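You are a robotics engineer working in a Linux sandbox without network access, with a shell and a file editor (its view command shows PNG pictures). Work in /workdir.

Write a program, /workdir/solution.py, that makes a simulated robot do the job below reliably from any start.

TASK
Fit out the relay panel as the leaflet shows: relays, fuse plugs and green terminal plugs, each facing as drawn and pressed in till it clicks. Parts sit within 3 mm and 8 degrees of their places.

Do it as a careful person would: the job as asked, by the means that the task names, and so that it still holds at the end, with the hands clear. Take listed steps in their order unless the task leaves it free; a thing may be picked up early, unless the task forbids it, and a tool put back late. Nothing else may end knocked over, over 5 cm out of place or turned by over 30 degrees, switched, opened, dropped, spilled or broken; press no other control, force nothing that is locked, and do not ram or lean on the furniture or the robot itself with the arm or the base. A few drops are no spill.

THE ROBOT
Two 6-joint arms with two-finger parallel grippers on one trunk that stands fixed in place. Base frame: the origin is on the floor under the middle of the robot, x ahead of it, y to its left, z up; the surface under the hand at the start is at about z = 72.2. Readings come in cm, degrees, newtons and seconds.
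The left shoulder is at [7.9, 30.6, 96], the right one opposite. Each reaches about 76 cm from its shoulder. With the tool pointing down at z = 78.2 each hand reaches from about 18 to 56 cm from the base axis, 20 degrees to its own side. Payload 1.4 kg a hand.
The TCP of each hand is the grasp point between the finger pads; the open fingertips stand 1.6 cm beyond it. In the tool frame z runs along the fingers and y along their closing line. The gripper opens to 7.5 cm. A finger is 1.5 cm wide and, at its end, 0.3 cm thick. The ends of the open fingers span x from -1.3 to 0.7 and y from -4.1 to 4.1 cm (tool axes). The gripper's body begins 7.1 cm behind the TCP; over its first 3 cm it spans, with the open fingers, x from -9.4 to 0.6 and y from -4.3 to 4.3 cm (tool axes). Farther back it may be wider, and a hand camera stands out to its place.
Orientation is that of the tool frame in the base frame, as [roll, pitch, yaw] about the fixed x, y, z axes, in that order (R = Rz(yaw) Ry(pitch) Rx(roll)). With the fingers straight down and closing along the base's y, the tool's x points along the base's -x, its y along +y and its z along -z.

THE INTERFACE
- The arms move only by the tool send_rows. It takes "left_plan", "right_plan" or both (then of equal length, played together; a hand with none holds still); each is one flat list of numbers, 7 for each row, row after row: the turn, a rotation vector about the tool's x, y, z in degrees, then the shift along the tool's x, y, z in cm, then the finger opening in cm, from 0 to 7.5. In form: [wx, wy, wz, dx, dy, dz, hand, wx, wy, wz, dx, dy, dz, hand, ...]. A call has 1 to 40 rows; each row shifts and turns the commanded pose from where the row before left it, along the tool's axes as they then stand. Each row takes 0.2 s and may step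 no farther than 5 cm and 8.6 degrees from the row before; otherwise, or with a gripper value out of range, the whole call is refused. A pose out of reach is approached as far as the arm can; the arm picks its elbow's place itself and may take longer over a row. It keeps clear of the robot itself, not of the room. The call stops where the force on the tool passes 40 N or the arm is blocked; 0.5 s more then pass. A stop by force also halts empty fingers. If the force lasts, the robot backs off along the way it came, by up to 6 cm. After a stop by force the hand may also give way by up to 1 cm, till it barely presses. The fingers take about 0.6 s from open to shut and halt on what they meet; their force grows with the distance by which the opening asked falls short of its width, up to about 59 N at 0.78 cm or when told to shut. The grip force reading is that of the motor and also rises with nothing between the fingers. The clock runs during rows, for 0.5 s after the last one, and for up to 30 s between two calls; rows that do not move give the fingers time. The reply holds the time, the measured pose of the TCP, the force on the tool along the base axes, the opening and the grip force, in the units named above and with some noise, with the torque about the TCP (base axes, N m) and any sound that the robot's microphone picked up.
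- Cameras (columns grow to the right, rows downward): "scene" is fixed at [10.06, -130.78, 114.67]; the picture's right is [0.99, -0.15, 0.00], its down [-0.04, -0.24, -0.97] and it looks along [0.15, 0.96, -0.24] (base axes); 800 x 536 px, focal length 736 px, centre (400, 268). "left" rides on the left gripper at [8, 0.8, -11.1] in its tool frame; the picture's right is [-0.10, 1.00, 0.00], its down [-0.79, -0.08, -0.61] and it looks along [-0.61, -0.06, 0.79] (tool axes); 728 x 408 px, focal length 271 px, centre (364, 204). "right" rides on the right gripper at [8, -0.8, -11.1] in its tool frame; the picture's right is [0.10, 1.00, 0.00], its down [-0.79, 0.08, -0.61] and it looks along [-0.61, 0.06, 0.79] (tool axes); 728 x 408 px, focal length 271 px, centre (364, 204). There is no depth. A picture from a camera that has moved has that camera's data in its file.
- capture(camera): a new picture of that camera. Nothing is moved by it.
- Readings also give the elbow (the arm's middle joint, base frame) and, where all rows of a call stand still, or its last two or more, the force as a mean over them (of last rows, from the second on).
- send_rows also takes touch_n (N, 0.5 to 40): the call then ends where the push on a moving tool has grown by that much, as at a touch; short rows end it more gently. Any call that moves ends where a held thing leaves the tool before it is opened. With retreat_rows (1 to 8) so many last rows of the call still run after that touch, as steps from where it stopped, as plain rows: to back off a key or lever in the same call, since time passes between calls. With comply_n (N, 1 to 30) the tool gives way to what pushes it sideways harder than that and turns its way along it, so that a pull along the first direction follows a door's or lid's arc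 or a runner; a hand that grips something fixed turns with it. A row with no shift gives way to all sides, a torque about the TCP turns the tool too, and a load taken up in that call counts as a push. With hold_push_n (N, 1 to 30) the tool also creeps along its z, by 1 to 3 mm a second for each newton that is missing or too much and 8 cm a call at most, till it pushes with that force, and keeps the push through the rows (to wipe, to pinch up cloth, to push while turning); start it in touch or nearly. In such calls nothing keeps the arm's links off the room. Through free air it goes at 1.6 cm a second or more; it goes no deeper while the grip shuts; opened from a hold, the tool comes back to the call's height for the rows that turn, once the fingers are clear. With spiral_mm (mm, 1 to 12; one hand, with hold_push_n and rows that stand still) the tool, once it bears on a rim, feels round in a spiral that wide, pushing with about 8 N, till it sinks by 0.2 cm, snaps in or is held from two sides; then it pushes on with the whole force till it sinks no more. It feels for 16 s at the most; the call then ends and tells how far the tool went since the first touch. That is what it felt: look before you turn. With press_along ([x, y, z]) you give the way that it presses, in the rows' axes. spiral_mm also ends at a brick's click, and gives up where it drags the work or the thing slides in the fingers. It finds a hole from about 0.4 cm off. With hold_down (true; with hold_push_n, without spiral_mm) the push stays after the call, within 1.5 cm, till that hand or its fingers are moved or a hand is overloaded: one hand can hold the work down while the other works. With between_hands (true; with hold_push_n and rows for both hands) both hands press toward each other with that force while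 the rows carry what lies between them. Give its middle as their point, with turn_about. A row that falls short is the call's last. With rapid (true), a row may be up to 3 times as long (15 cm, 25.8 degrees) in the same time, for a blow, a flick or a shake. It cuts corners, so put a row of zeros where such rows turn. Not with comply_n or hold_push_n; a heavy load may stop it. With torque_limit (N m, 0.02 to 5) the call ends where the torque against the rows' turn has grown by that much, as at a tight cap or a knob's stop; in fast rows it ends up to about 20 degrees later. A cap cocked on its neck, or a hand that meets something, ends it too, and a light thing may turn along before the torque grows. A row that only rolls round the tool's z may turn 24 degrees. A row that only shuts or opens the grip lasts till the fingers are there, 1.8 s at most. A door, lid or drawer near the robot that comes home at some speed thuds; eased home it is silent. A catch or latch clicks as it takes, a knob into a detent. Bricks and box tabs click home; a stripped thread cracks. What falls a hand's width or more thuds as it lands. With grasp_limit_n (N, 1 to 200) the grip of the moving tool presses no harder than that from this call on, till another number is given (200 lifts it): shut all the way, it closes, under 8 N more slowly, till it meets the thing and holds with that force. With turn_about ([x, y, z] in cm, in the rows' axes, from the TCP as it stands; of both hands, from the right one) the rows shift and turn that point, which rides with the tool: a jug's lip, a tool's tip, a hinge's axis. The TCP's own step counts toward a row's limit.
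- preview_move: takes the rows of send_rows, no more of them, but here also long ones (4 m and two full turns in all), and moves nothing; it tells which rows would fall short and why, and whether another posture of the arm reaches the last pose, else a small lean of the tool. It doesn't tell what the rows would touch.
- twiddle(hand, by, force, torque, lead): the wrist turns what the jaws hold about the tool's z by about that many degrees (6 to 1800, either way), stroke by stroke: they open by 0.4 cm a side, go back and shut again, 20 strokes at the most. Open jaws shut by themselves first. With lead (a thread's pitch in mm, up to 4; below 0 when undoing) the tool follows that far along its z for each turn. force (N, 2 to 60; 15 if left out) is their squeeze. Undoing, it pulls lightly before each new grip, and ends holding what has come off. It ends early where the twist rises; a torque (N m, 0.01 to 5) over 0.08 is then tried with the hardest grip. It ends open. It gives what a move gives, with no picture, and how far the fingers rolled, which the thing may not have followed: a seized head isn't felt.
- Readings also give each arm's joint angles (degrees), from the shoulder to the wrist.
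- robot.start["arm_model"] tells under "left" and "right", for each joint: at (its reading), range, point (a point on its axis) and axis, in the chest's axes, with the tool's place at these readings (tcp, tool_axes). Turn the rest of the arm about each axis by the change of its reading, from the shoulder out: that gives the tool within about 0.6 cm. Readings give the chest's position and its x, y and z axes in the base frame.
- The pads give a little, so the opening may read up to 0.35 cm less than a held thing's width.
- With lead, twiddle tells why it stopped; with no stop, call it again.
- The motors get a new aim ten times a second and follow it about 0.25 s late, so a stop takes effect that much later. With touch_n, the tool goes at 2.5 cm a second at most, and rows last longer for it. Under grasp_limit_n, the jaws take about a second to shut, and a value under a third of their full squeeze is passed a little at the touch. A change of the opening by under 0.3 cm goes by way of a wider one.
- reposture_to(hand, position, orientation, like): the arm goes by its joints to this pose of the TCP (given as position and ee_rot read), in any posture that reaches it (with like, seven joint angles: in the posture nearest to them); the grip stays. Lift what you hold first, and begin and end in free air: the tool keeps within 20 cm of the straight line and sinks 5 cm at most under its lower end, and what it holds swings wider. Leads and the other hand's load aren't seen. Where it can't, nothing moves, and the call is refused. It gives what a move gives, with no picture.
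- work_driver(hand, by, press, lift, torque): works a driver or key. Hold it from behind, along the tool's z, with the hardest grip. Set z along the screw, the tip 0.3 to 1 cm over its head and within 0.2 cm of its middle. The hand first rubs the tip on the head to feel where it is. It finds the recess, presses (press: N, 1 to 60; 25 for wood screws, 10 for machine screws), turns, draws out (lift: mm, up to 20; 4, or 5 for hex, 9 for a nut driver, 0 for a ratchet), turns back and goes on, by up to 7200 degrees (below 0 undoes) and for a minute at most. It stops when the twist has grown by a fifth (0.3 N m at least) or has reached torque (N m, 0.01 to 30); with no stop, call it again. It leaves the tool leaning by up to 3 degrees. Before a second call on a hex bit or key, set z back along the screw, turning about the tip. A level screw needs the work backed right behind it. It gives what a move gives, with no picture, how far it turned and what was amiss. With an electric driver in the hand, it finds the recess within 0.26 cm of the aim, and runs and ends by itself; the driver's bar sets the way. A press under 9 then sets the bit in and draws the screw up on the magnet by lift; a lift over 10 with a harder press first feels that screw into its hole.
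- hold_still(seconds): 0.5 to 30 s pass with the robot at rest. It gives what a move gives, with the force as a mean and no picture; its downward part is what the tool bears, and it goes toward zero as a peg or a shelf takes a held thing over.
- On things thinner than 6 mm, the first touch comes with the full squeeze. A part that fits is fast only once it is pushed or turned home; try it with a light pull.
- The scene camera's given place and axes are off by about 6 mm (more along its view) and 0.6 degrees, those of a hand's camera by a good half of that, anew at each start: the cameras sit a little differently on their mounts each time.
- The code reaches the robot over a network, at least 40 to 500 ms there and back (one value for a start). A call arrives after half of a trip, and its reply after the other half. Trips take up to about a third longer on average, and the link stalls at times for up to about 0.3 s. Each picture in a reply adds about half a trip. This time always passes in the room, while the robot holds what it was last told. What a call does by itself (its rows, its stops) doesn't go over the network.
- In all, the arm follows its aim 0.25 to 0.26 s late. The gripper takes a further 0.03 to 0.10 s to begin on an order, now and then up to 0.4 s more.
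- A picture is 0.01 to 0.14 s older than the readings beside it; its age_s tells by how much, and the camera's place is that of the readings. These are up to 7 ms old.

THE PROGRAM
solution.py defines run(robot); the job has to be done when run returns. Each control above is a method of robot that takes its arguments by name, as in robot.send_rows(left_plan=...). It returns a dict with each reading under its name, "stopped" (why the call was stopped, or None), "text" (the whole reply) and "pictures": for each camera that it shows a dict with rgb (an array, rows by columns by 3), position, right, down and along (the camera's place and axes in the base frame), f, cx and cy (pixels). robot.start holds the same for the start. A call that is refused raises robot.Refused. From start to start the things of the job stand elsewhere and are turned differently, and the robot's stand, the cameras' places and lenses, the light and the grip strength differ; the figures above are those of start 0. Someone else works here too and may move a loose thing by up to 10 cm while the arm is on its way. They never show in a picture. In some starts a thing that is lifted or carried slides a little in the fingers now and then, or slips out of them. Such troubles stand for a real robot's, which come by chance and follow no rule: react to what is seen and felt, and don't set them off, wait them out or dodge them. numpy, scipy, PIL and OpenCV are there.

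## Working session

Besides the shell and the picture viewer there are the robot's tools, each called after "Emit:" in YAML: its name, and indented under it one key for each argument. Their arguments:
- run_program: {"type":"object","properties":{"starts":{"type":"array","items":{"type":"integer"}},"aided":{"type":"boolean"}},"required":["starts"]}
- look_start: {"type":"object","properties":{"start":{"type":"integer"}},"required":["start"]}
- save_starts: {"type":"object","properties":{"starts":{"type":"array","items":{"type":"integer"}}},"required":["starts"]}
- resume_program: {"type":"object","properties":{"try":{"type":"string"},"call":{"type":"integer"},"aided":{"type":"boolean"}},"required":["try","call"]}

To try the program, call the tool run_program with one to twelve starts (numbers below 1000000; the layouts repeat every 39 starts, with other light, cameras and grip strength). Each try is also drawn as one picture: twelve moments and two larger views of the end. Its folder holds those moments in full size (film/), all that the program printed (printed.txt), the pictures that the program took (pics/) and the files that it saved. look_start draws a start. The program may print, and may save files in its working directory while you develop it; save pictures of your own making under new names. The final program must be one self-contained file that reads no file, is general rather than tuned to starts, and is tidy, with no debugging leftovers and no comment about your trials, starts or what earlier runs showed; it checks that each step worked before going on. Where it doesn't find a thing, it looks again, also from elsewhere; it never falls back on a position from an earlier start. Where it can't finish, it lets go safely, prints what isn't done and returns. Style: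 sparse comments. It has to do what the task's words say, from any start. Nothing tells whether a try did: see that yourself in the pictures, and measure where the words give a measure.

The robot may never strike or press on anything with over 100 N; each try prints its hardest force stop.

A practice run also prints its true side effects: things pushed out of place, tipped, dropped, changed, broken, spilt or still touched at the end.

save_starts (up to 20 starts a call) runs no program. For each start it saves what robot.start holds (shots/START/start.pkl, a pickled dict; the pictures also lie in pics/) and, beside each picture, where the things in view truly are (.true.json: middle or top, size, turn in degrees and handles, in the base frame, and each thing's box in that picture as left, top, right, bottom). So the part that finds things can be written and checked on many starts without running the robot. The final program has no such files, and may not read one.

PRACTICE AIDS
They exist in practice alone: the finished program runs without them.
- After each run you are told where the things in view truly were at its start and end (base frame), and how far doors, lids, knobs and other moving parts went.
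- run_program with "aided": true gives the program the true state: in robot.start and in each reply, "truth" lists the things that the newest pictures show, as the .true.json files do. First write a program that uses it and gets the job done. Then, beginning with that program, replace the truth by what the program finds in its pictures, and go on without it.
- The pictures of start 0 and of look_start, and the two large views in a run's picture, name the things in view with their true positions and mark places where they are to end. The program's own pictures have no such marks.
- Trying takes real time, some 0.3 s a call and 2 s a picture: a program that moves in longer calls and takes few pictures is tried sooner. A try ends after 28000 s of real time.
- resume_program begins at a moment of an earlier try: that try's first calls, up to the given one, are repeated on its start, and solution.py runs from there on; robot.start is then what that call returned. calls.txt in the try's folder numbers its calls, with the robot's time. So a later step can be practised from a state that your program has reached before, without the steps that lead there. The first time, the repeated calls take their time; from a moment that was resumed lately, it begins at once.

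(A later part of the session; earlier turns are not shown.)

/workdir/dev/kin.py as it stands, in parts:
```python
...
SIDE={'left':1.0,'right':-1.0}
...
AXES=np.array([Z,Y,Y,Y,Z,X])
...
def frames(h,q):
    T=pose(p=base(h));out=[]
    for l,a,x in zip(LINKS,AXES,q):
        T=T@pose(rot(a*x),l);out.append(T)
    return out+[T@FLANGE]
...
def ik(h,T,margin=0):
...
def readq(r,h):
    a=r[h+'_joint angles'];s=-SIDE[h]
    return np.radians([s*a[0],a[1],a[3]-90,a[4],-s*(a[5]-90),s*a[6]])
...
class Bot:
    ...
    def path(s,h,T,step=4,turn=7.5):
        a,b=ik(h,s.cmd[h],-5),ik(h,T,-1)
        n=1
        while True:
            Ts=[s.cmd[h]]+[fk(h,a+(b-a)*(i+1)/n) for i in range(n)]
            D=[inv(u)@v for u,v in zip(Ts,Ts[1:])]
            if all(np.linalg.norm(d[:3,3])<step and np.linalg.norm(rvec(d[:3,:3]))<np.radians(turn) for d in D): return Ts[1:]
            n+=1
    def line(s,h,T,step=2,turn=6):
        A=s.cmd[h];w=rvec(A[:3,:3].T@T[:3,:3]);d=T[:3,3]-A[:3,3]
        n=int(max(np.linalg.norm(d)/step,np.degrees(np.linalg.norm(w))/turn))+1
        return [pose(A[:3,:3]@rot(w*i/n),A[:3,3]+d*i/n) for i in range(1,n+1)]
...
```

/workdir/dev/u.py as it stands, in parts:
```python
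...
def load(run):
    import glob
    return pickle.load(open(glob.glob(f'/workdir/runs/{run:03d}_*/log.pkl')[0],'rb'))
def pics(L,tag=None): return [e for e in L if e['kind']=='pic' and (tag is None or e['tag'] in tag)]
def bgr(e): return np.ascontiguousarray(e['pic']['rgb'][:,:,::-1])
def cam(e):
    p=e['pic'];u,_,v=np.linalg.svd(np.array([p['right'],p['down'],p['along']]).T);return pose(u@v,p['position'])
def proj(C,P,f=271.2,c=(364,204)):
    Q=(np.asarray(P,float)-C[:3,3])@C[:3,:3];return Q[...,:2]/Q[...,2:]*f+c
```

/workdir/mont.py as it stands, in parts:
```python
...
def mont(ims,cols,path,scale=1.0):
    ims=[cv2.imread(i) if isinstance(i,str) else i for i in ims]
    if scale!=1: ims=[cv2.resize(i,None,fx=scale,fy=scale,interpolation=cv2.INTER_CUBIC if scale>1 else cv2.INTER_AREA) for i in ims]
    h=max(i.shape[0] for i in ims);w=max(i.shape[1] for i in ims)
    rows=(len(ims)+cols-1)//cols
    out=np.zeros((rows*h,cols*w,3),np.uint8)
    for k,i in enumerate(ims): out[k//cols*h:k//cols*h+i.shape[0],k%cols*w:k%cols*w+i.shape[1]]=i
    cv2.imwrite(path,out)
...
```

```bash
cd /workdir && cat dev/u.py dev/edge.py dev/ba.py dev/kerr.py dev/e3.py dump.py mont.py
```

```text
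import sys;sys.path[:0]=['/workdir','/workdir/dev']
from kin import *
from mont import mont
np.set_printoptions(precision=3,suppress=True,linewidth=160)
def load(run):
    import glob
    return pickle.load(open(glob.glob(f'/workdir/runs/{run:03d}_*/log.pkl')[0],'rb'))
def pics(L,tag=None): return [e for e in L if e['kind']=='pic' and (tag is None or e['tag'] in tag)]
def bgr(e): return np.ascontiguousarray(e['pic']['rgb'][:,:,::-1])
def cam(e):
    p=e['pic'];u,_,v=np.linalg.svd(np.array([p['right'],p['down'],p['along']]).T);return pose(u@v,p['position'])
def proj(C,P,f=271.2,c=(364,204)):
    Q=(np.asarray(P,float)-C[:3,3])@C[:3,:3];return Q[...,:2]/Q[...,2:]*f+c
from u import *
COL=dict(mat=(25,120,105),plate=(170,165,160),black=(50,48,48),hole=(12,12,12),white=(225,220,210),grey=(150,148,138),slot=(50,48,45),pcb=(45,85,48),green=(85,175,75),chip=(60,60,60))
MIX=np.array([[.3,.45,.15],[.7,-.7,0],[0,-.5,.5]],np.float32)
NAMES=list(COL);FEAT=np.array([COL[n] for n in NAMES])@MIX.T
def edge_samples(B,step):
    out=[]
    for i,b in enumerate(B):
        size=b[1]-b[0]
        for a in range(3):
            if size[a]<.3: continue
            n=max(1,int(size[a]/step));u,v=(a+1)%3,(a+2)%3
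            for su in ((0,1) if size[u]>.05 else (1,)):
                for sv in ((0,1) if size[v]>.05 else (1,)):
                    for t in (np.arange(n)+.5)/n:
                        f=np.zeros(3);f[a],f[u],f[v]=t,su,sv;out.append((i,a,*f))
    out=np.array(out);return out[:,0].astype(int),np.eye(3)[out[:,1].astype(int)],out[:,2:]
def cast(B,o,d):
    with np.errstate(all='ignore'):
        iv=(1/d).astype(np.float32);near=None
        for k in range(3):
            a=np.outer(iv[:,k],(B[:,0,k]-o[k]).astype(np.float32));b=np.outer(iv[:,k],(B[:,1,k]-o[k]).astype(np.float32))
            lo,hi=np.minimum(a,b),np.maximum(a,b)
            near,far=(lo,hi) if near is None else (np.maximum(near,lo),np.minimum(far,hi))
    near[(near>far)|(near<0)]=np.inf;i=near.argmin(1);t=near[np.arange(len(d)),i]
    return np.where(np.isfinite(t),i,-1),t
def rays(C,uv): return np.c_[(uv-[364,204])/271.2,np.ones(len(uv))]@C[:3,:3].T
def visible(B,M,S,C,mask):
    bi,D,F=S;P=B[bi,0]+F*(B[bi,1]-B[bi,0]);uv=proj(C,P)
    ok=((P-C[:3,3])@C[:3,2]>2)&(uv>4).all(1)&(uv<[724,404]).all(1);k=np.flatnonzero(ok)
    k=k[mask[uv[k,1].astype(int),uv[k,0].astype(int)]>0]
    k=k[cast(B,C[:3,3],P[k]-C[:3,3])[1]>.999]
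    t=proj(C,P[k]+D[k]*.01)-uv[k];n=np.c_[t[:,1],-t[:,0]];n/=np.linalg.norm(n,axis=1)[:,None]
    M=np.r_[M,0]
    a,b=[M[cast(B,C[:3,3],rays(C,uv[k]+n*s))[0]] for s in(-.15,.15)]
    a2,b2=[M[cast(B,C[:3,3],rays(C,uv[k]+n*s))[0]] for s in(-1.8,1.8)]
    g=(a!=b)&(a==a2)&(b==b2);c=FEAT[b[g]]-FEAT[a[g]]
    return k[g],P[k[g]],n[g],c/np.linalg.norm(c,axis=1)[:,None]
def search(feat,uv,n,c,rad):
    s=np.arange(-rad-1.5,rad+1.6,.5);q=(uv[:,None]+n[:,None]*s[:,None]-.5).astype(np.float32)
    tt=np.c_[-n[:,1],n[:,0]].astype(np.float32)[:,None]
    v=sum(cv2.remap(feat,q+tt*o,None,cv2.INTER_CUBIC,borderMode=cv2.BORDER_REPLICATE) for o in(-1,0,1))/3
    v=np.einsum('nsc,nc->ns',v,c);g=v[:,4:]+v[:,3:-1]-v[:,1:-3]-v[:,:-4];s=s[3:-3]
    m=g[:,1:-1];pk=(m>=g[:,:-2])&(m>=g[:,2:])
    k=(m*pk*np.exp(-.5*(s/rad)**2)).argmax(1);r=np.arange(len(k));a,b,d=g[r,k],g[r,k+1],g[r,k+2]
    off=s[k]+.25*(a-d)/np.minimum(a-2*b+d,-1e-6)
    return uv+n*off[:,None].clip(-rad,rad),np.clip(b*pk[r,k]/50,0,1)*(b>10)
from edge import *
import scipy.linalg
p0=dict(kbx=1.35,kby=3.55,kz0=.9,kz1=2.35,ktx=1.4,kty=1.7,kz2=3.35,ky=4,kp=4.5,lx=1.05,ly0=1.35,ly1=2.15,s1=1.05,s2=.7,sy=.7,sw=.22,
f1=-9.2,f2=-5.4,fy=-4.2,fbx=.9,fby=3.2,fz1=2.1,ftx=.9,fty=1.8,fz2=3.15,fsx=.15,fsy=1.2,cx0=-2.7,cx1=10.7,cy=2.9,cz0=1.1,cz1=1.8,px0=-2.5,px1=10.5,py=2.65,pz=1.95,
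h1=-.6,h2=3.7,h3=8.3,hy=-4.2,hw=.25,hd=.62,hz=2.95,ly=.7,lz=3.5,lw=0,plz=.15)
keys=list(p0)
def model(x):
    class p:pass
    for k,v in zip(keys,x):setattr(p,k,v)
    B=[]
    def box(m,cx,hx,y0,y1,z0,z1):B.append((NAMES.index(m),[[cx-hx,y0,z0],[cx+hx,y1,z1]]))
    box('plate',0,12.5,-8.5,8.5,0,p.plz)
    for i in range(-2,3):
        c=i*p.kp
        box('black',c,p.kbx,p.ky-p.kby,p.ky+p.kby,p.kz0,p.kz1);box('black',c,p.ktx,p.ky-p.kty,p.ky+p.kty,p.kz1,p.kz2)
        box('white',c,p.lx,p.ly0,p.ly1,p.kz1,p.kz1+.01)
        box('hole',c,p.s1,p.ky-p.sy-p.sw,p.ky-p.sy+p.sw,p.kz2,p.kz2+.005);box('hole',c,p.s2,p.ky+p.sy-p.sw,p.ky+p.sy+p.sw,p.kz2,p.kz2+.005)
    for c in(p.f1,p.f2):
        box('grey',c,p.fbx,p.fy-p.fby,p.fy+p.fby,p.kz0,p.fz1);box('grey',c,p.ftx,p.fy-p.fty,p.fy+p.fty,p.fz1,p.fz2);box('slot',c,p.fsx,p.fy-p.fsy,p.fy+p.fsy,p.fz2,p.fz2+.005)
    box('grey',(p.cx0+p.cx1)/2,(p.cx1-p.cx0)/2,p.fy-p.cy,p.fy+p.cy,p.cz0,p.cz1);box('pcb',(p.px0+p.px1)/2,(p.px1-p.px0)/2,p.fy-p.py,p.fy+p.py,p.cz1,p.pz)
    for c,n in((p.h1,3),(p.h2,5),(p.h3,4)):
        box('green',c,n*.254+p.hw,p.hy-p.hd,p.hy+p.hd,p.pz,p.hz);box('green',c,n*.254+p.lw,p.hy+p.ly-.15,p.hy+p.ly,p.hz,p.lz)
    return np.array([b for _,b in B]),np.array([m if NAMES[m]!='grey' else 1 for m,_ in B])
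if __name__=='__main__':
    L=load(4);E=[e for e in pics(L,['panel','close']) if e['h']=='right'];Cp=pickle.load(open('dev/camp.pkl','rb'))
    sd=np.std([bgr(e).astype(float).mean(2) for e in E],0);mask=cv2.erode(cv2.morphologyEx((sd>20).astype(np.uint8),cv2.MORPH_CLOSE,np.ones((5,5))),np.ones((9,9)));mask[:150]=1
    Ft=[e['pic']['rgb'].astype(np.float32)@MIX.T for e in E]
    x=np.array(list(p0.values()),float);x0=x.copy();S=edge_samples(model(x)[0],.3);n=len(E);m=len(x)
    pts=lambda B:B[S[0],0]+S[2]*(B[S[0],1]-B[S[0],0])
    for it,rad in enumerate((8,6,4,4,3,3,2,2,2,2)):
        B,M=model(x);dP=np.array([(pts(model(x+d*1e-3)[0])-pts(B))/1e-3 for d in np.eye(m)])
        H=np.zeros((m+6*n,)*2);g=np.zeros(m+6*n);rs=[];dbg=[]
        for i in range(n):
            C=Cp[i];k,P,nn,c=visible(B,M,S,C,mask);uv=proj(C,P);o,w=search(Ft[i],uv,nn,c,rad)
            r=((uv-o)*nn).sum(1);w=w/(1+(r/(rad/4))**2);rs.append(np.median(abs(r[w>0])));dbg.append((uv,o,w))
            Jp=np.array([((proj(C,P+d*1e-4)-uv)*nn).sum(1)/1e-4 for d in np.eye(3)]).T
            J=np.c_[np.einsum('mnk,nk->nm',dP[:,k],Jp),np.cross(P,Jp),Jp];ix=np.r_[:m,m+6*i:m+6*i+6]
            H[np.ix_(ix,ix)]+=J.T@(J*w[:,None]);g[ix]+=J.T@(w*r)
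        lam=np.full(m,1e7 if it<3 else 300);lam[-1]=1e8;H[:m,:m]+=np.diag(lam);g[:m]+=lam*(x-x0)
        d=-np.linalg.solve(H,g);x+=d[:m]
        Cp=[inv(pose(rot(e[:3]),e[3:]))@C for C,e in zip(Cp,d[m:].reshape(n,6))]
        print(rad,np.mean(rs).round(3),np.max(rs).round(3))
    print({k:round(float(v),3) for k,v in zip(keys,x)})
    pickle.dump((Cp,x),open('dev/camp2.pkl','wb'))
    ims=[]
    for i in (13,17):
        im=cv2.resize(bgr(E[i]),None,fx=3,fy=3,interpolation=cv2.INTER_CUBIC)
        for p,o,w in zip(*dbg[i]): cv2.circle(im,tuple(np.round((p*3-.5)*16).astype(int)),24,(0,255,255) if w>.3 else (0,0,255),-1,16,4)
        ims.append(im[:750,300:1900])
    mont(ims,1,'v/a.png')
from u import *
from scipy.optimize import least_squares
L=load(4);E=[e for e in pics(L,['panel','close']) if e['h']=='right'];Cp,_=pickle.load(open('dev/camp2.pkl','rb'))
T0=pose(rotd(Z,-77),(39.9,-9,72.2));h='right'
cm=[];last=None
for e in L:
    if e['kind']=='move' and e['h']==h:last=e['cmd']
    if any(e is x for x in E):cm.append(last)
Q=np.array([ik(h,readpose(e['r'],h),-5) for e in E]);QC=np.array([ik(h,c) for c in cm])
mounts=[inv(readpose(e['r'],h))@cam(e) for e in E];print(np.mean(mounts,0)[:3],np.std(mounts,0)[:3,3])
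Mt=mounts[0]
def grav(q):
    F=frames(h,q);ms=[(1,1.47,(0,0,13)),(2,.98,(12,0,5.4)),(3,.47,(6,0,0)),(4,.4,(3.5,0,0)),(5,.65,(7,0,0))]
    return np.array([sum(np.cross((F[k]@[*c,1])[:3]-F[j][:3,3],[0,0,-.0981*m])@(F[j][:3,:3]@AXES[j]) for k,m,c in ms if k>=j) for j in range(6)])
G=np.array([grav(q) for q in Q]);lag=np.degrees(QC-Q)
print(np.c_[np.degrees(Q),lag,G[:,1:5]].round(2))
def res(x,use):
    out=[]
    for i,q in enumerate(Q):
        dq=x[:6]+use[0]*x[6:12]*G[i]+use[1]*x[12:18]*np.tanh(G[i]/.1)+use[2]*x[18:24]*np.sign(lag[i])
        T=fk(h,q+np.radians(dq))@Mt@pose(rot(np.radians(x[24:27])),x[27:30])
        W=pose(p=x[31:34])@T0@pose(rotd(Z,x[30]))@Cp[i]
        tp=np.r_[0,0,14,1]
        out+=[*np.degrees(rvec(W[:3,:3]@T[:3,:3].T))*.3,*(W@tp-T@tp)[:3]]
    return np.r_[out,x[:24]*.01,x[24:27]*.1,x[27:30]*.1,x[30]*.1,x[31:34]]
for use in((0,0,0),(1,0,0),(1,1,0),(1,0,1),(1,1,1)):
    s=least_squares(res,np.zeros(34),args=(use,));r=s.fun[:-34].reshape(-1,6)
    print(use,r.std(0)/[.3,.3,.3,1,1,1]);print(s.x[:30].reshape(-1,6),s.x[30:])
print(r/[.3,.3,.3,1,1,1])
def run(robot):
    b=Bot(robot)
    tr=robot.start['truth'];rng=np.random.default_rng(int(tr[0]['centre'][0]*10))
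    pan=[t for t in tr if 'panel' in t['name']][0]['centre']
    def P(h,x,y,z,yaw,pitch): s=SIDE[h];return pose(rotd(Z,s*yaw)@DOWN@rotd(Y,pitch),(x,s*y,z))
    for h in SIDE: b.go(h,P(h,25,36,97,-10,0))
    for h in SIDE:
        for k in ((25,36,97,-10,0),(26,10,97,-20,0),(40,18,98,15,-12),(46,32,94,-80,-12)):
            if b.go(h,P(h,*k),still=2): b.snap(h,'survey')
        for t in tr:
            p=np.array(t['centre'])
            if not t['name'].endswith(('relay','e plug','l plug')) or p[1]*SIDE[h]<0: continue
            y0=np.degrees(np.arctan2(p[1]-30*SIDE[h],p[0]-6));n=0
            for i in range(200):
                T=lookat(h,p,(22,17)[n],y0+rng.uniform(-90,90),rng.uniform(-35,10),px=(0,-65))
                if T[2,3]<78.5 or ik(h,T,5) is None or ik(h,T)[2]<-1.05 or (T@[8,0,-11,1])[0]<17: continue
                if T[2,3]<81 and any(np.hypot(*(T[:2,3]-o['centre'][:2]))<(17 if 'panel' in o['name'] else 7) for o in tr if 'relay' in o['name']): continue
                f=T@[-11,0,-8,1]
                if f[0]>pan[0]+15 and abs(f[1]-pan[1]+5)<30: continue
                U=T.copy();U[2,3]=max(84,U[2,3]);V=b.cmd[h].copy();V[2,3]=max(84,V[2,3])
                if ik(h,U,1) is None: continue
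                if ik(h,V) is not None:b.go(h,V,still=0)
                b.go(h,U,still=0);b.go(h,T,still=2);b.snap(h,t['name']);b.log[-1]['target']=t;n+=1
                if n==2:break
        V=b.cmd[h].copy();V[2,3]+=5
        if ik(h,V) is not None:b.go(h,V,still=0)
        b.go(h,P(h,25,36,97,-10,0))
    b.save()
    print('\n'*50+' '*2000)
import json,sys,glob
def truth(s):
    out=[]
    for c in ('scene','right','left'):
        for t in json.load(open(f'shots/{s}/pics/000_{c}.true.json'))['things']:
            if not any(o['name']==t['name'] and o['centre']==t['centre'] for o in out):
                t['cams']=c[0]; out.append(t)
            else:
                [o for o in out if o['name']==t['name'] and o['centre']==t['centre']][0]['cams']+=c[0]
    return out
if __name__=='__main__':
  for s in map(int,sys.argv[1:]):
    print('---',s)
    for t in truth(s): print(' ',t['name'][:18],t['centre'],t['size'] if 'strip' in t['name'] or 'panel' in t['name'] else '',t['yaw'],t['tilt'],t['cams'],{k:v for k,v in t.items() if k not in('name','centre','size','yaw','tilt','foot_top_z','box','cams')} or '')
import cv2,numpy as np,sys
def mont(ims,cols,path,scale=1.0):
    ims=[cv2.imread(i) if isinstance(i,str) else i for i in ims]
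    if scale!=1: ims=[cv2.resize(i,None,fx=scale,fy=scale,interpolation=cv2.INTER_CUBIC if scale>1 else cv2.INTER_AREA) for i in ims]
    h=max(i.shape[0] for i in ims);w=max(i.shape[1] for i in ims)
    rows=(len(ims)+cols-1)//cols
    out=np.zeros((rows*h,cols*w,3),np.uint8)
    for k,i in enumerate(ims): out[k//cols*h:k//cols*h+i.shape[0],k%cols*w:k%cols*w+i.shape[1]]=i
    cv2.imwrite(path,out)
if __name__=='__main__':
    mont(sys.argv[3:],int(sys.argv[1]),'v/a.png',float(sys.argv[2]))
```

View /workdir/v/m0.png

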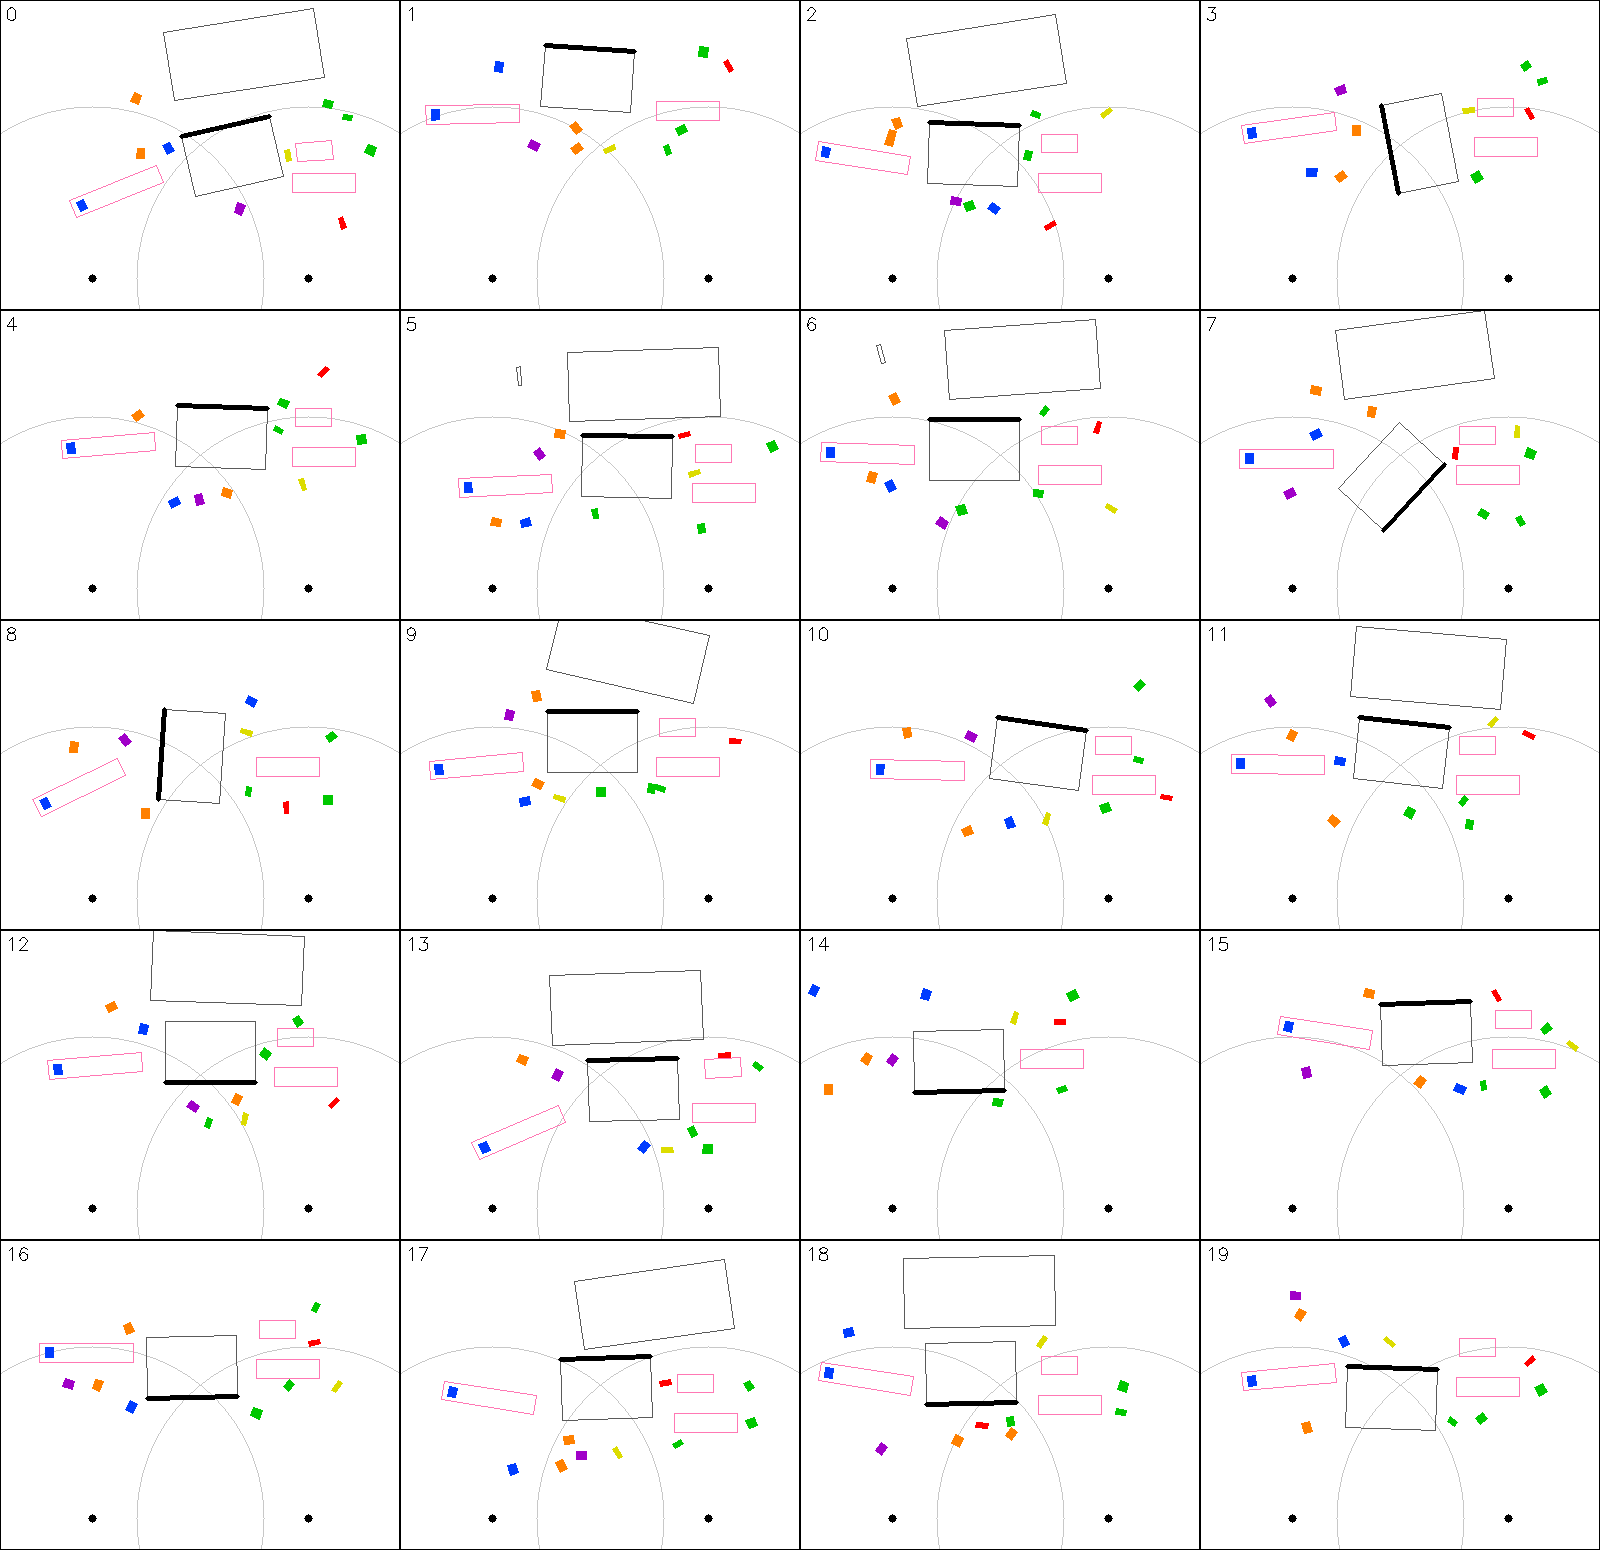

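View /workdir/v/m1.png

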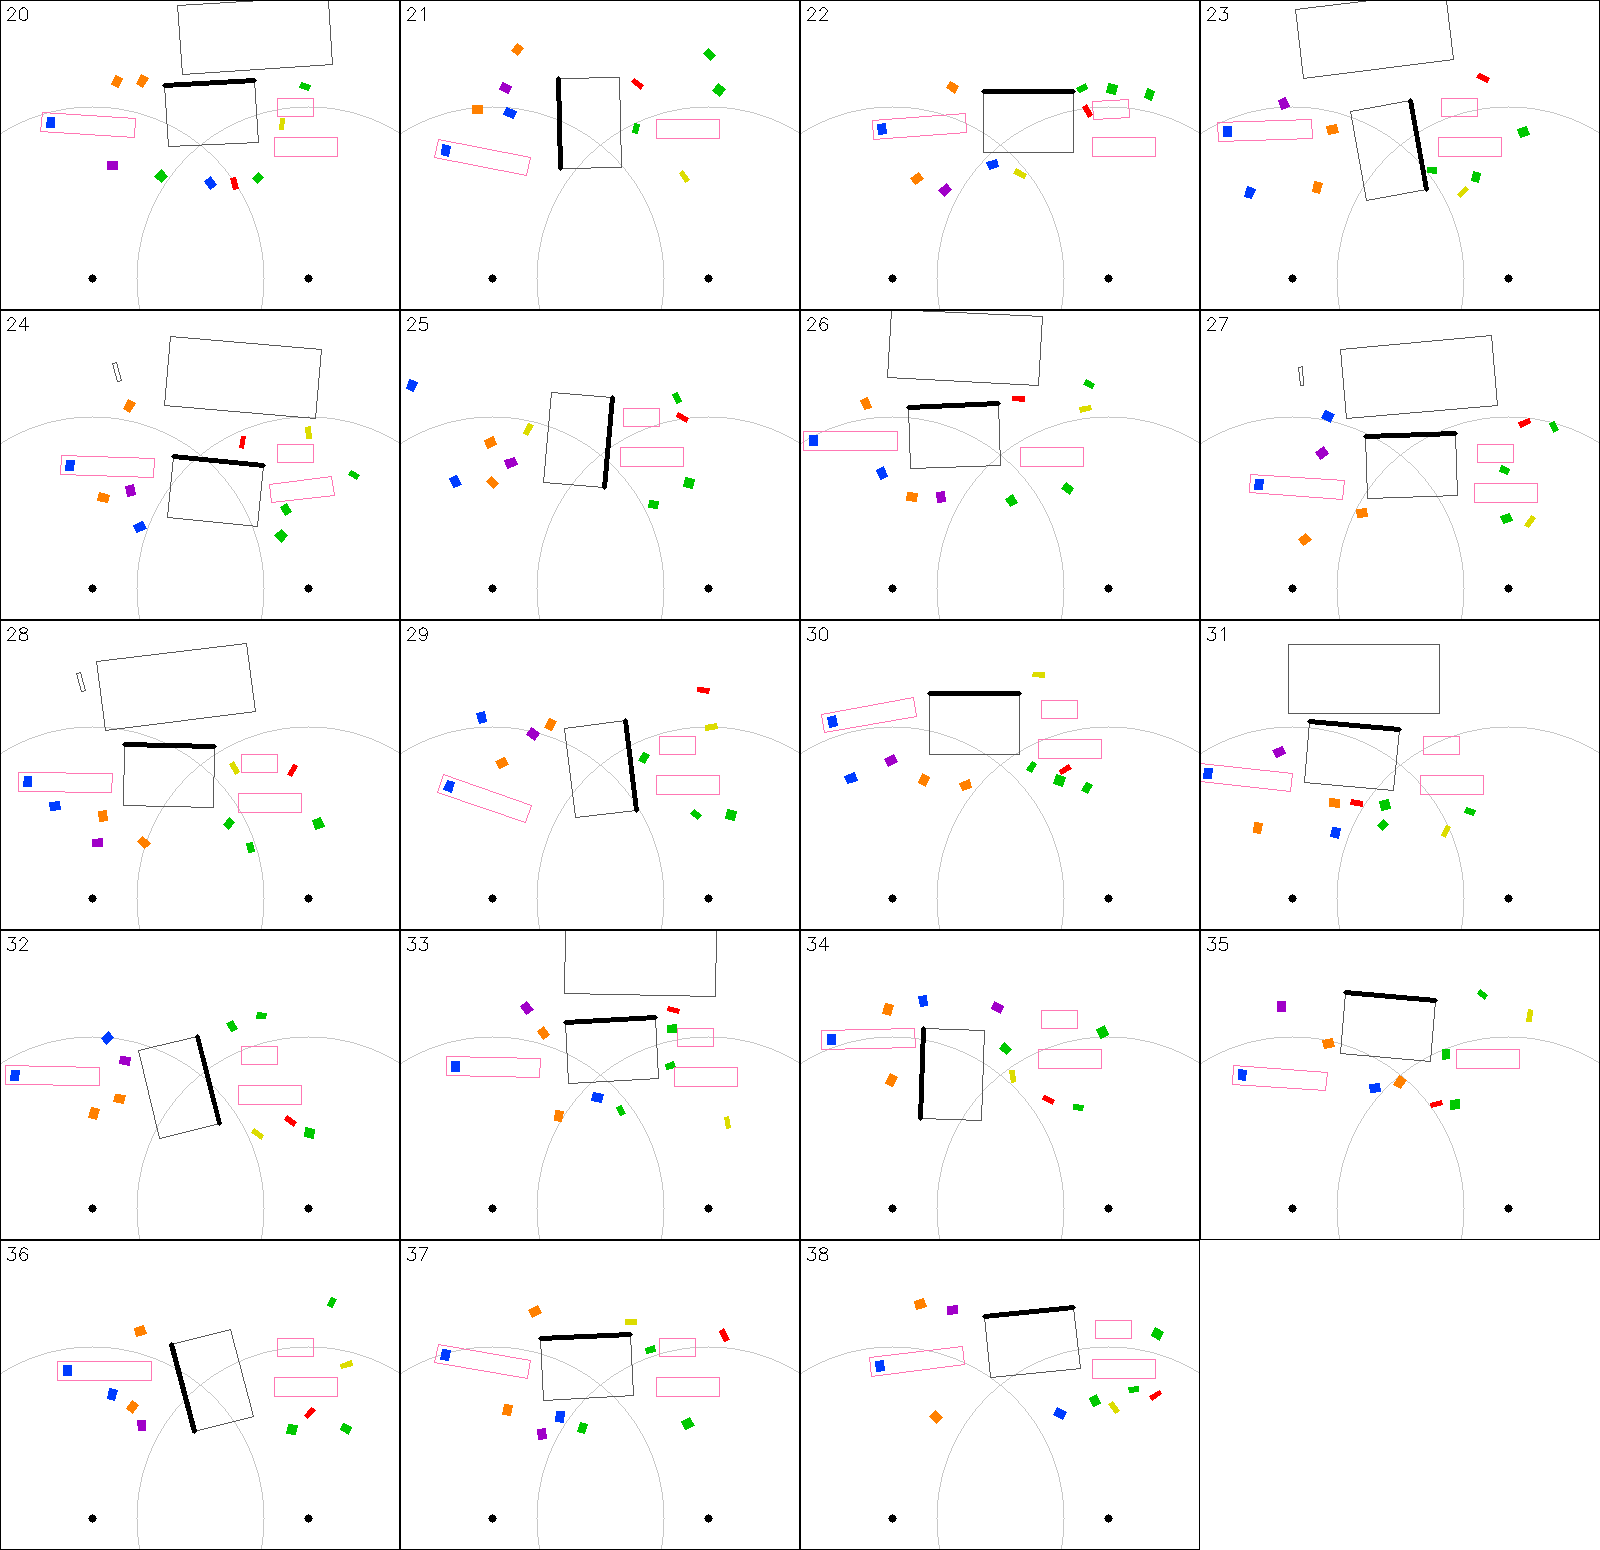

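```bash
cd /workdir && cat > /tmp/a.py <<'E'
import sys;sys.path[:0]=['/workdir/dev']
from u import *
L=pickle.load(open('runs/006_start7/log.pkl','rb'))
mont([bgr(e) for e in pics(L,['survey'])],2,'v/a.png')
E
python3 /tmp/a.py; python3 dump.py 7
```

```text
--- 7
  relay panel [37.1, 2.4, 74.2] [25.0, 17.0, 4.0] 137.0 0 srl 
  orange relay [55.1, 7.9, 74.4]  84.0 0 srl 
  blue relay [42.0, 41.9, 75.1]  -90.0 0 srl 
  blue relay [48.8, 23.3, 74.4]  30.0 0 srl 
  orange relay [61.0, 23.3, 74.4]  -11.0 0 srl 
  purple relay [32.4, 30.6, 74.4]  -149.0 0 srl 
  red fuse plug [43.5, -15.5, 72.8]  -95.0 90 srl 
  yellow fuse plug [49.5, -32.6, 72.8]  87.0 90 srl 
  three way terminal [24.7, -33.5, 73.0]  -61.0 90 srl 
  five way terminal  [43.4, -36.2, 73.0]  159.0 90 srl 
  four way terminal  [26.6, -23.3, 73.0]  -33.0 90 srl 
  plug strip [37.5, -24.5, 72.9] [17.4, 5.2, 1.4] -90.0 0 srl 
  fuse strip [48.5, -21.5, 72.9] [10.0, 5.2, 1.4] -90.0 0 srl 
  relay strip [42.0, 31.5, 72.9] [26.0, 5.2, 1.4] -90.0 0 srl 
  leaflet [70.9, -4.1, 85.5]  -82.0 0 srl 
```

View /workdir/v/a.png

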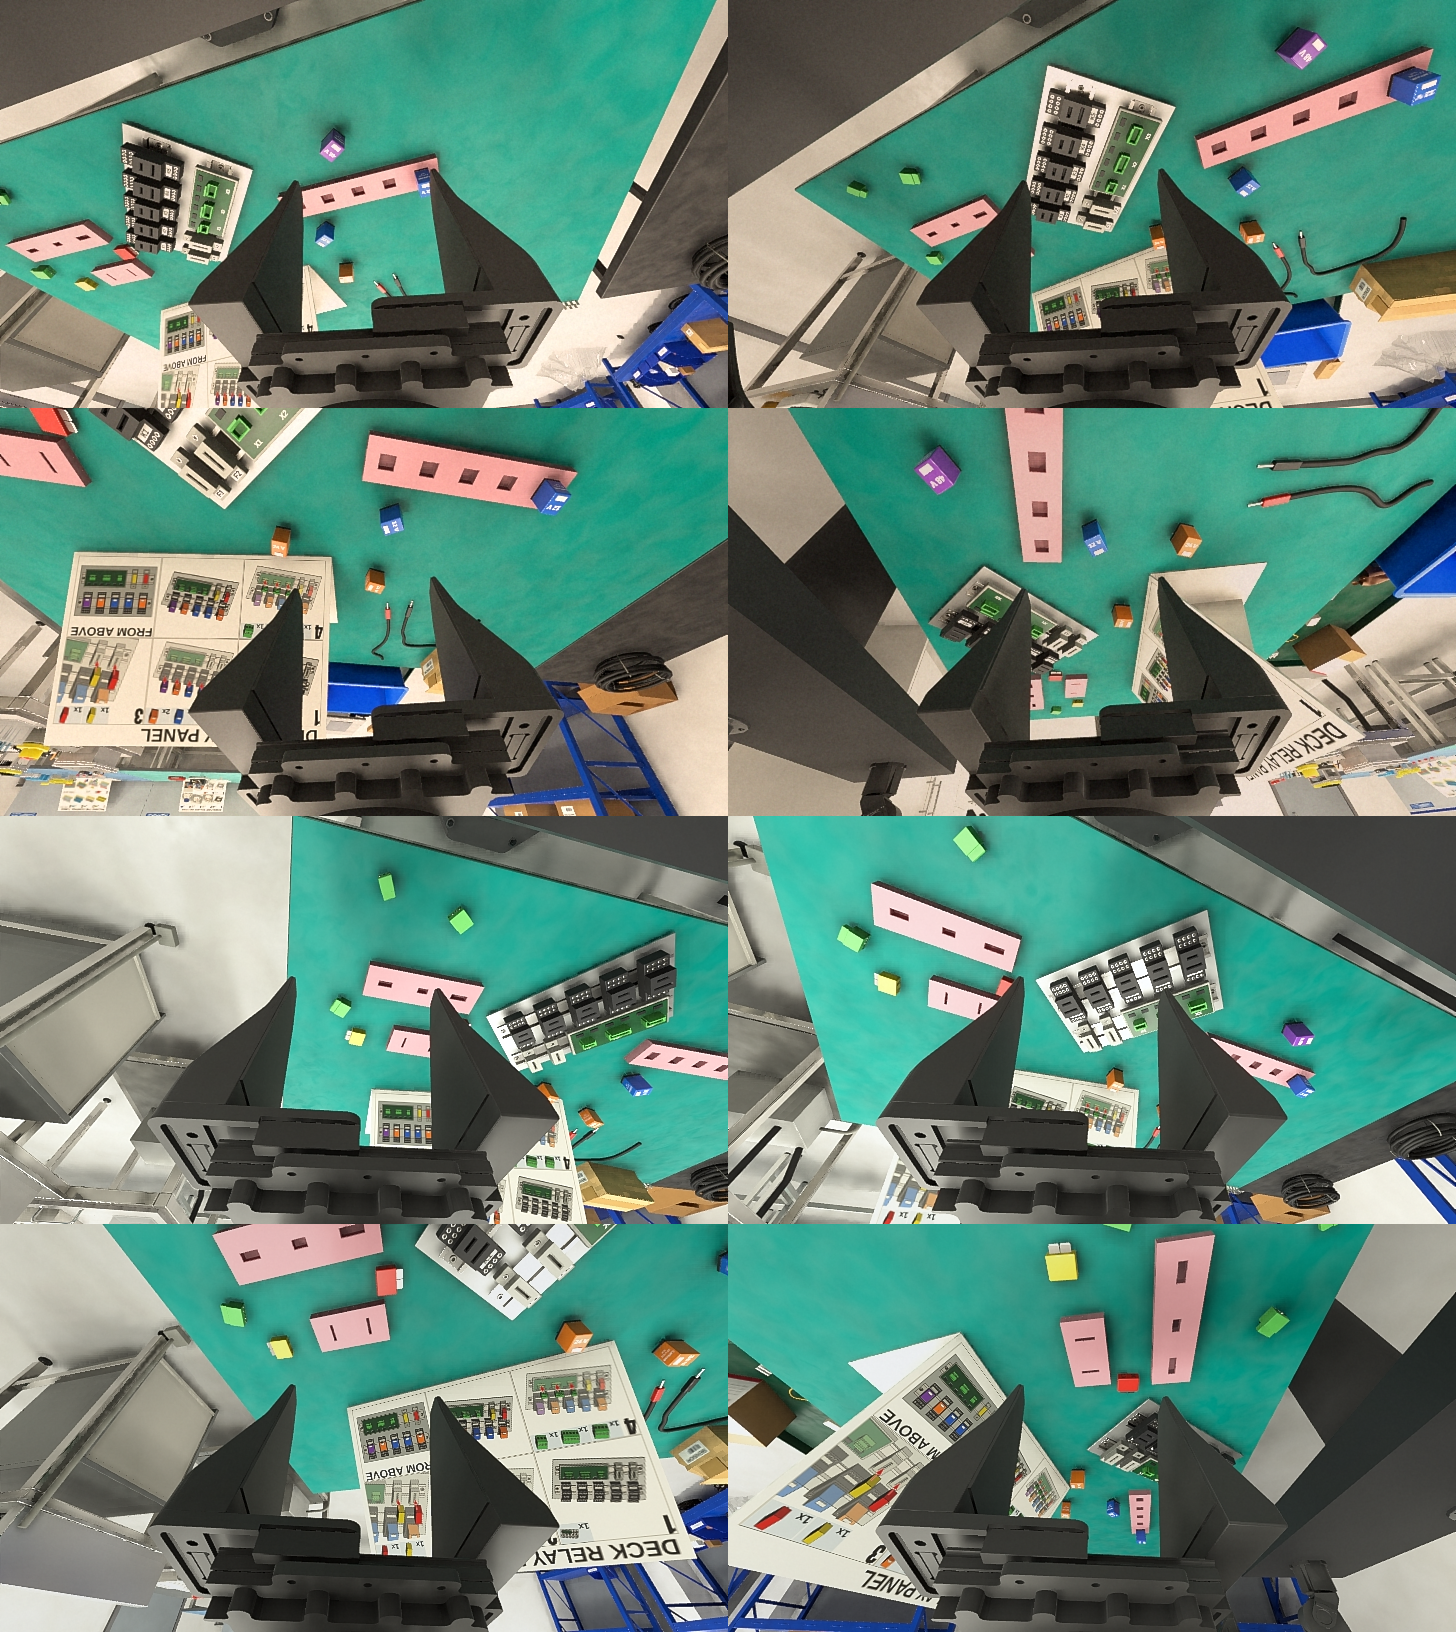

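```bash
cd /workdir && cat > /tmp/a.py <<'E'
import sys;sys.path[:0]=['/workdir/dev']
from u import *
ims=[];rel=[]
for s in (1,13,33,7):
  L=pickle.load(open(f'runs/006_start{s}/log.pkl','rb'))
  for e in pics(L):
    if 'target' not in e: continue
    t=e['target'];uv=proj(cam(e),t['centre'])
    im=cv2.getRectSubPix(bgr(e),(100,100),tuple(map(float,np.round(uv)+.5)))
    im=cv2.resize(im,None,fx=2,fy=2,interpolation=cv2.INTER_CUBIC);cv2.putText(im,f"{s} {t['name'][:6]} {t['tilt']}",(2,12),0,.4,(255,255,255))
    (rel if 'relay' in t['name'] else ims).append(im)
mont(ims,8,'v/a.png');mont(rel,8,'v/b.png')
E
python3 /tmp/a.py
```

```text
(no output)
```

View /workdir/v/a.png

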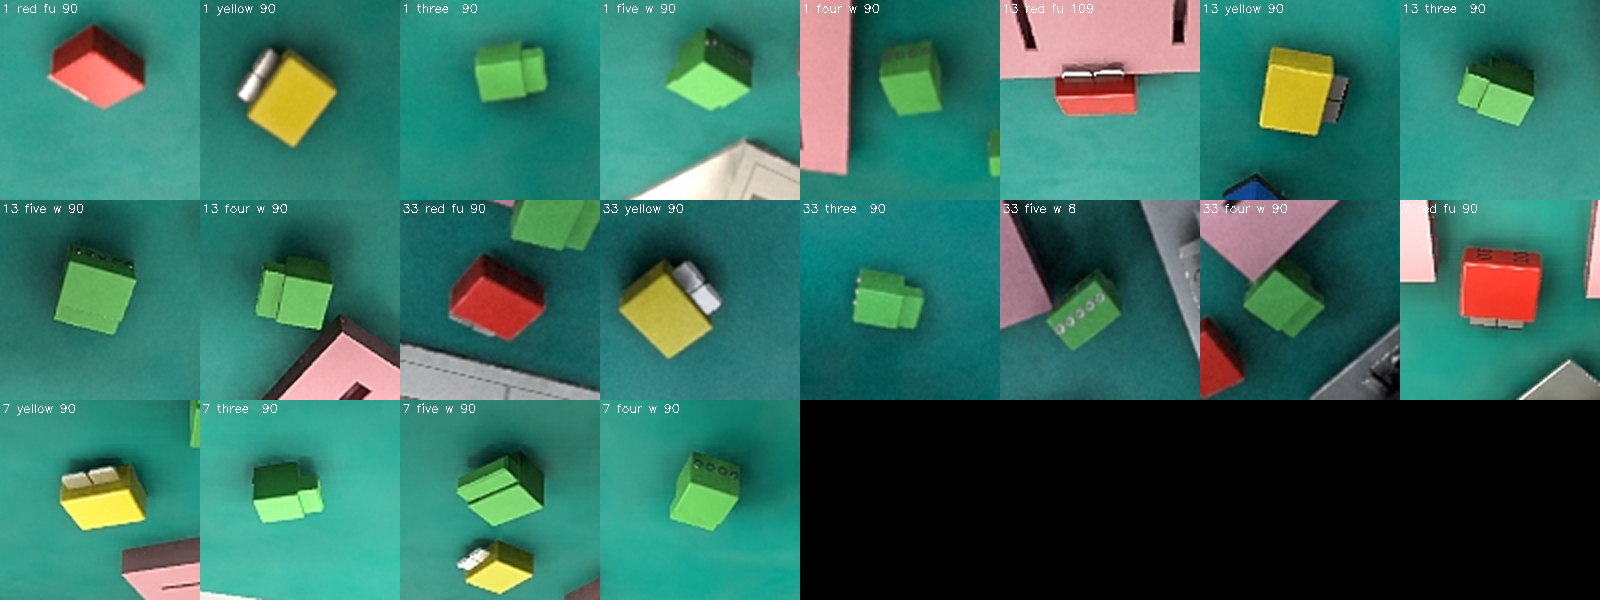

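View /workdir/v/b.png

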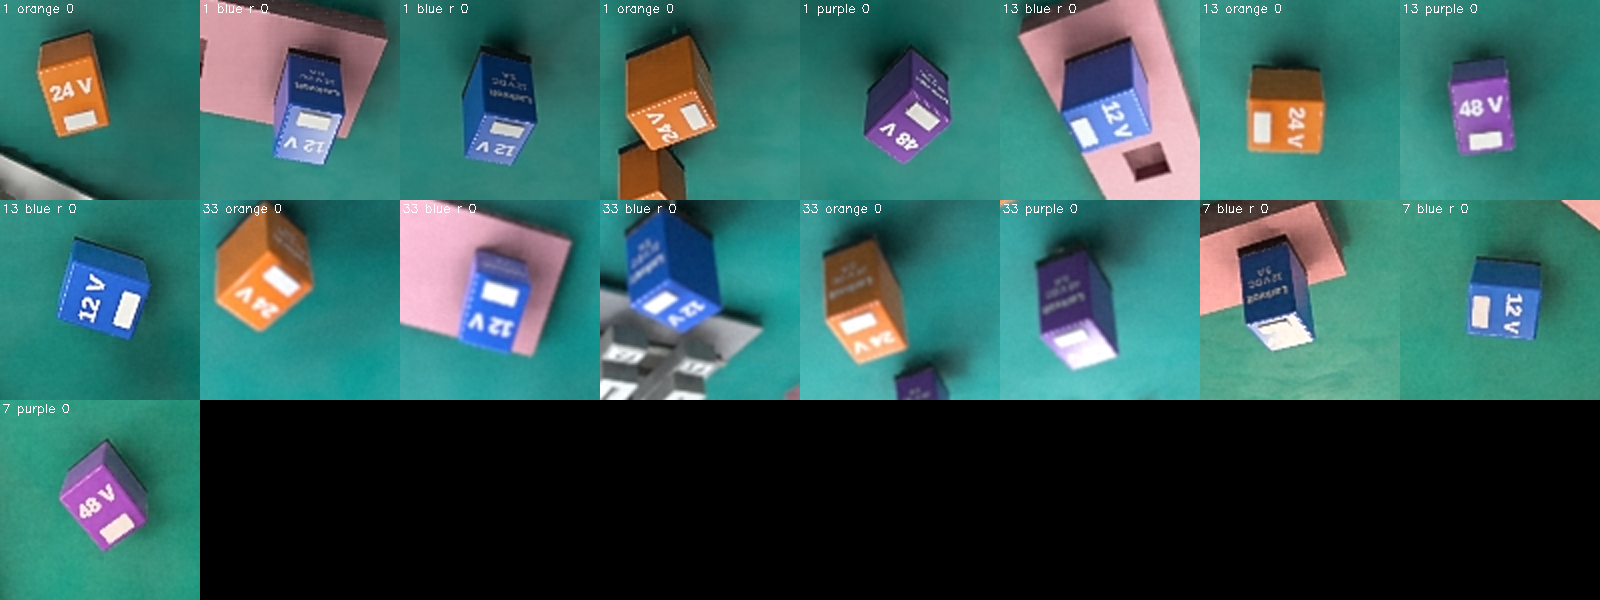

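```bash
cd /workdir && cat > /tmp/a.py <<'E'
import sys;sys.path[:0]=['/workdir/dev']
from u import *
def grav(h,q):
    F=frames(h,q);ms=[(1,1.47,(0,0,13)),(2,.98,(12,0,5.4)),(3,.47,(6,0,0)),(4,.4,(3.5,0,0)),(5,.65,(7,0,0))]
    return np.array([sum(np.cross((F[k]@[*c,1])[:3]-F[j][:3,3],[0,0,-.0981*m])@(F[j][:3,:3]@AXES[j]) for k,m,c in ms if k>=j) for j in range(6)])
im=np.full((900,1500,3),255,np.uint8);cols=[(255,0,0),(0,160,0),(0,0,255),(0,0,0),(200,0,200)]
for ci,f in enumerate(['004_start0','006_start1','006_start13','006_start33','006_start7']):
  L=pickle.load(open(f'runs/{f}/log.pkl','rb'))
  for h in SIDE:
    M=[e for e in L if e['kind']=='move' and e['h']==h]
    Q=np.array([readq(e['r'],h) for e in M]);QC=np.array([ik(h,e['cmd'],-5) for e in M]);G=np.array([grav(h,q) for q in Q]);lag=np.degrees(QC-Q);d=np.degrees(np.diff(Q,axis=0,prepend=Q[:1]))
    print(f,h,[ (np.median(lag[d[:,j]>2,j]).round(2).item(),np.median(lag[d[:,j]<-2,j]).round(2).item()) for j in range(6)])
    for j in range(6):
      for g,l,dd in zip(G[:,j],lag[:,j],d[:,j]):
        if abs(dd)>2: cv2.circle(im,(int(j%3*500+250+g*[0,18,30,100,300,0][j]+(ci*40+SIDE[h]*8-80 if j in(0,5) else 0)),int(j//3*450+225-l*90)),3,cols[ci],-1 if h=='left' else 1)
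for j in range(2):
  for l in (-2,-1,0,1,2): cv2.line(im,(0,j*450+225-l*90),(1500,j*450+225-l*90),(180,180,180))
cv2.imwrite('v/a.png',im)
e=pics(L)[3];print({k:v for k,v in e['pic'].items() if k!='rgb'});print(e['r']['text']);print(e['r'].keys())
E
python3 /tmp/a.py
```

```text
004_start0 left [(0.21, -0.17), (1.35, -1.35), (0.83, -0.77), (0.47, -0.92), (0.72, -0.99), (0.73, -0.69)]
004_start0 right [(0.27, -0.2), (1.27, -1.19), (0.59, -0.96), (1.27, -0.75), (0.7, -0.78), (2.17, -1.6)]
006_start1 left [(0.09, -0.09), (0.98, -1.05), (0.83, -0.8), (0.64, -0.8), (0.5, -0.76), (1.11, -0.64)]
006_start1 right [(0.24, -0.03), (1.07, -1.39), (0.74, -0.96), (1.22, -0.62), (0.91, -0.72), (1.31, -2.1)]
006_start13 left [(0.03, 0.2), (1.19, -0.76), (0.98, -0.9), (1.55, -0.92), (0.68, -0.57), (0.41, -0.71)]
006_start13 right [(0.21, -0.11), (0.64, -0.59), (0.59, -0.71), (0.98, -0.91), (0.57, -0.72), (0.93, -0.95)]
006_start33 left [(-0.11, -0.4), (1.09, -1.2), (0.66, -1.12), (1.0, -0.82), (1.22, -1.09), (1.24, -0.9)]
006_start33 right [(0.21, -0.1), (1.1, -0.54), (0.29, -1.1), (0.96, -0.69), (0.64, -0.62), (0.89, -1.37)]
006_start7 left [(0.1, -0.08), (1.27, -1.01), (0.89, -1.0), (1.3, -1.0), (0.62, -0.9), (0.86, -1.56)]
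006_start7 right [(0.24, -0.01), (0.98, -0.43), (0.45, -1.03), (1.89, -0.48), (0.77, -0.79), (0.71, -0.98)]
{'position': array([ 44.58,  42.11, 103.64]), 'right': array([0.996, 0.087, 0.027]), 'down': array([ 0.037, -0.656,  0.754]), 'along': array([ 0.083, -0.75 , -0.656]), 'f': 271.2, 'cx': 364.0, 'cy': 204.0, 'age_s': 0.049}
clock: 16.5
left_position: [45.69, 32.15, 94.3]
left_ee_rot: [179.6, 11.3, 100.5]
left_force: [-8.4, -2.1, -2.7]
left_mean force: [-7.97, -0.76, -2.44]
left_moment: [0.04, -0.05, 0.04]
left_width: 7.5
left_gripper_force: 0.0
left_joint angles: [-1.5, 27.7, 0.0, 77.2, 72.9, 78.9, -80.7]
left_elbow: [20.29, 30.41, 119.4]
right_position: [25.29, -35.83, 97.02]
right_ee_rot: [-179.7, 0.3, -170.4]
right_force: [1.9, 0.4, 0.4]
right_mean force: [3.24, 0.21, 1.2]
right_moment: [-0.05, -0.01, -0.06]
right_width: 7.5
right_gripper_force: 0.2
right_joint angles: [-12.0, -7.0, 0.0, 113.3, 73.3, 90.2, -21.7]
right_elbow: [4.79, -29.71, 122.2]
left joints allow a turn about the tool's z of: [30.0, -210.0]
chest position: [0.01, -0.01, 96.0]
chest axes: [[1.0, 0.0, 0.0], [0.0, 1.0, 0.0], [0.0, 0.0, 1.0]]
dict_keys(['stopped', 'text', 'clock', 'left_position', 'left_ee_rot', 'left_force', 'left_mean force', 'left_moment', 'left_width', 'left_gripper_force', 'left_joint angles', 'left_elbow', 'right_position', 'right_ee_rot', 'right_force', 'right_mean force', 'right_moment', 'right_width', 'right_gripper_force', 'right_joint angles', 'right_elbow', "left joints allow a turn about the tool's z of", 'chest position', 'chest axes', 'truth', 'pictures'])
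```

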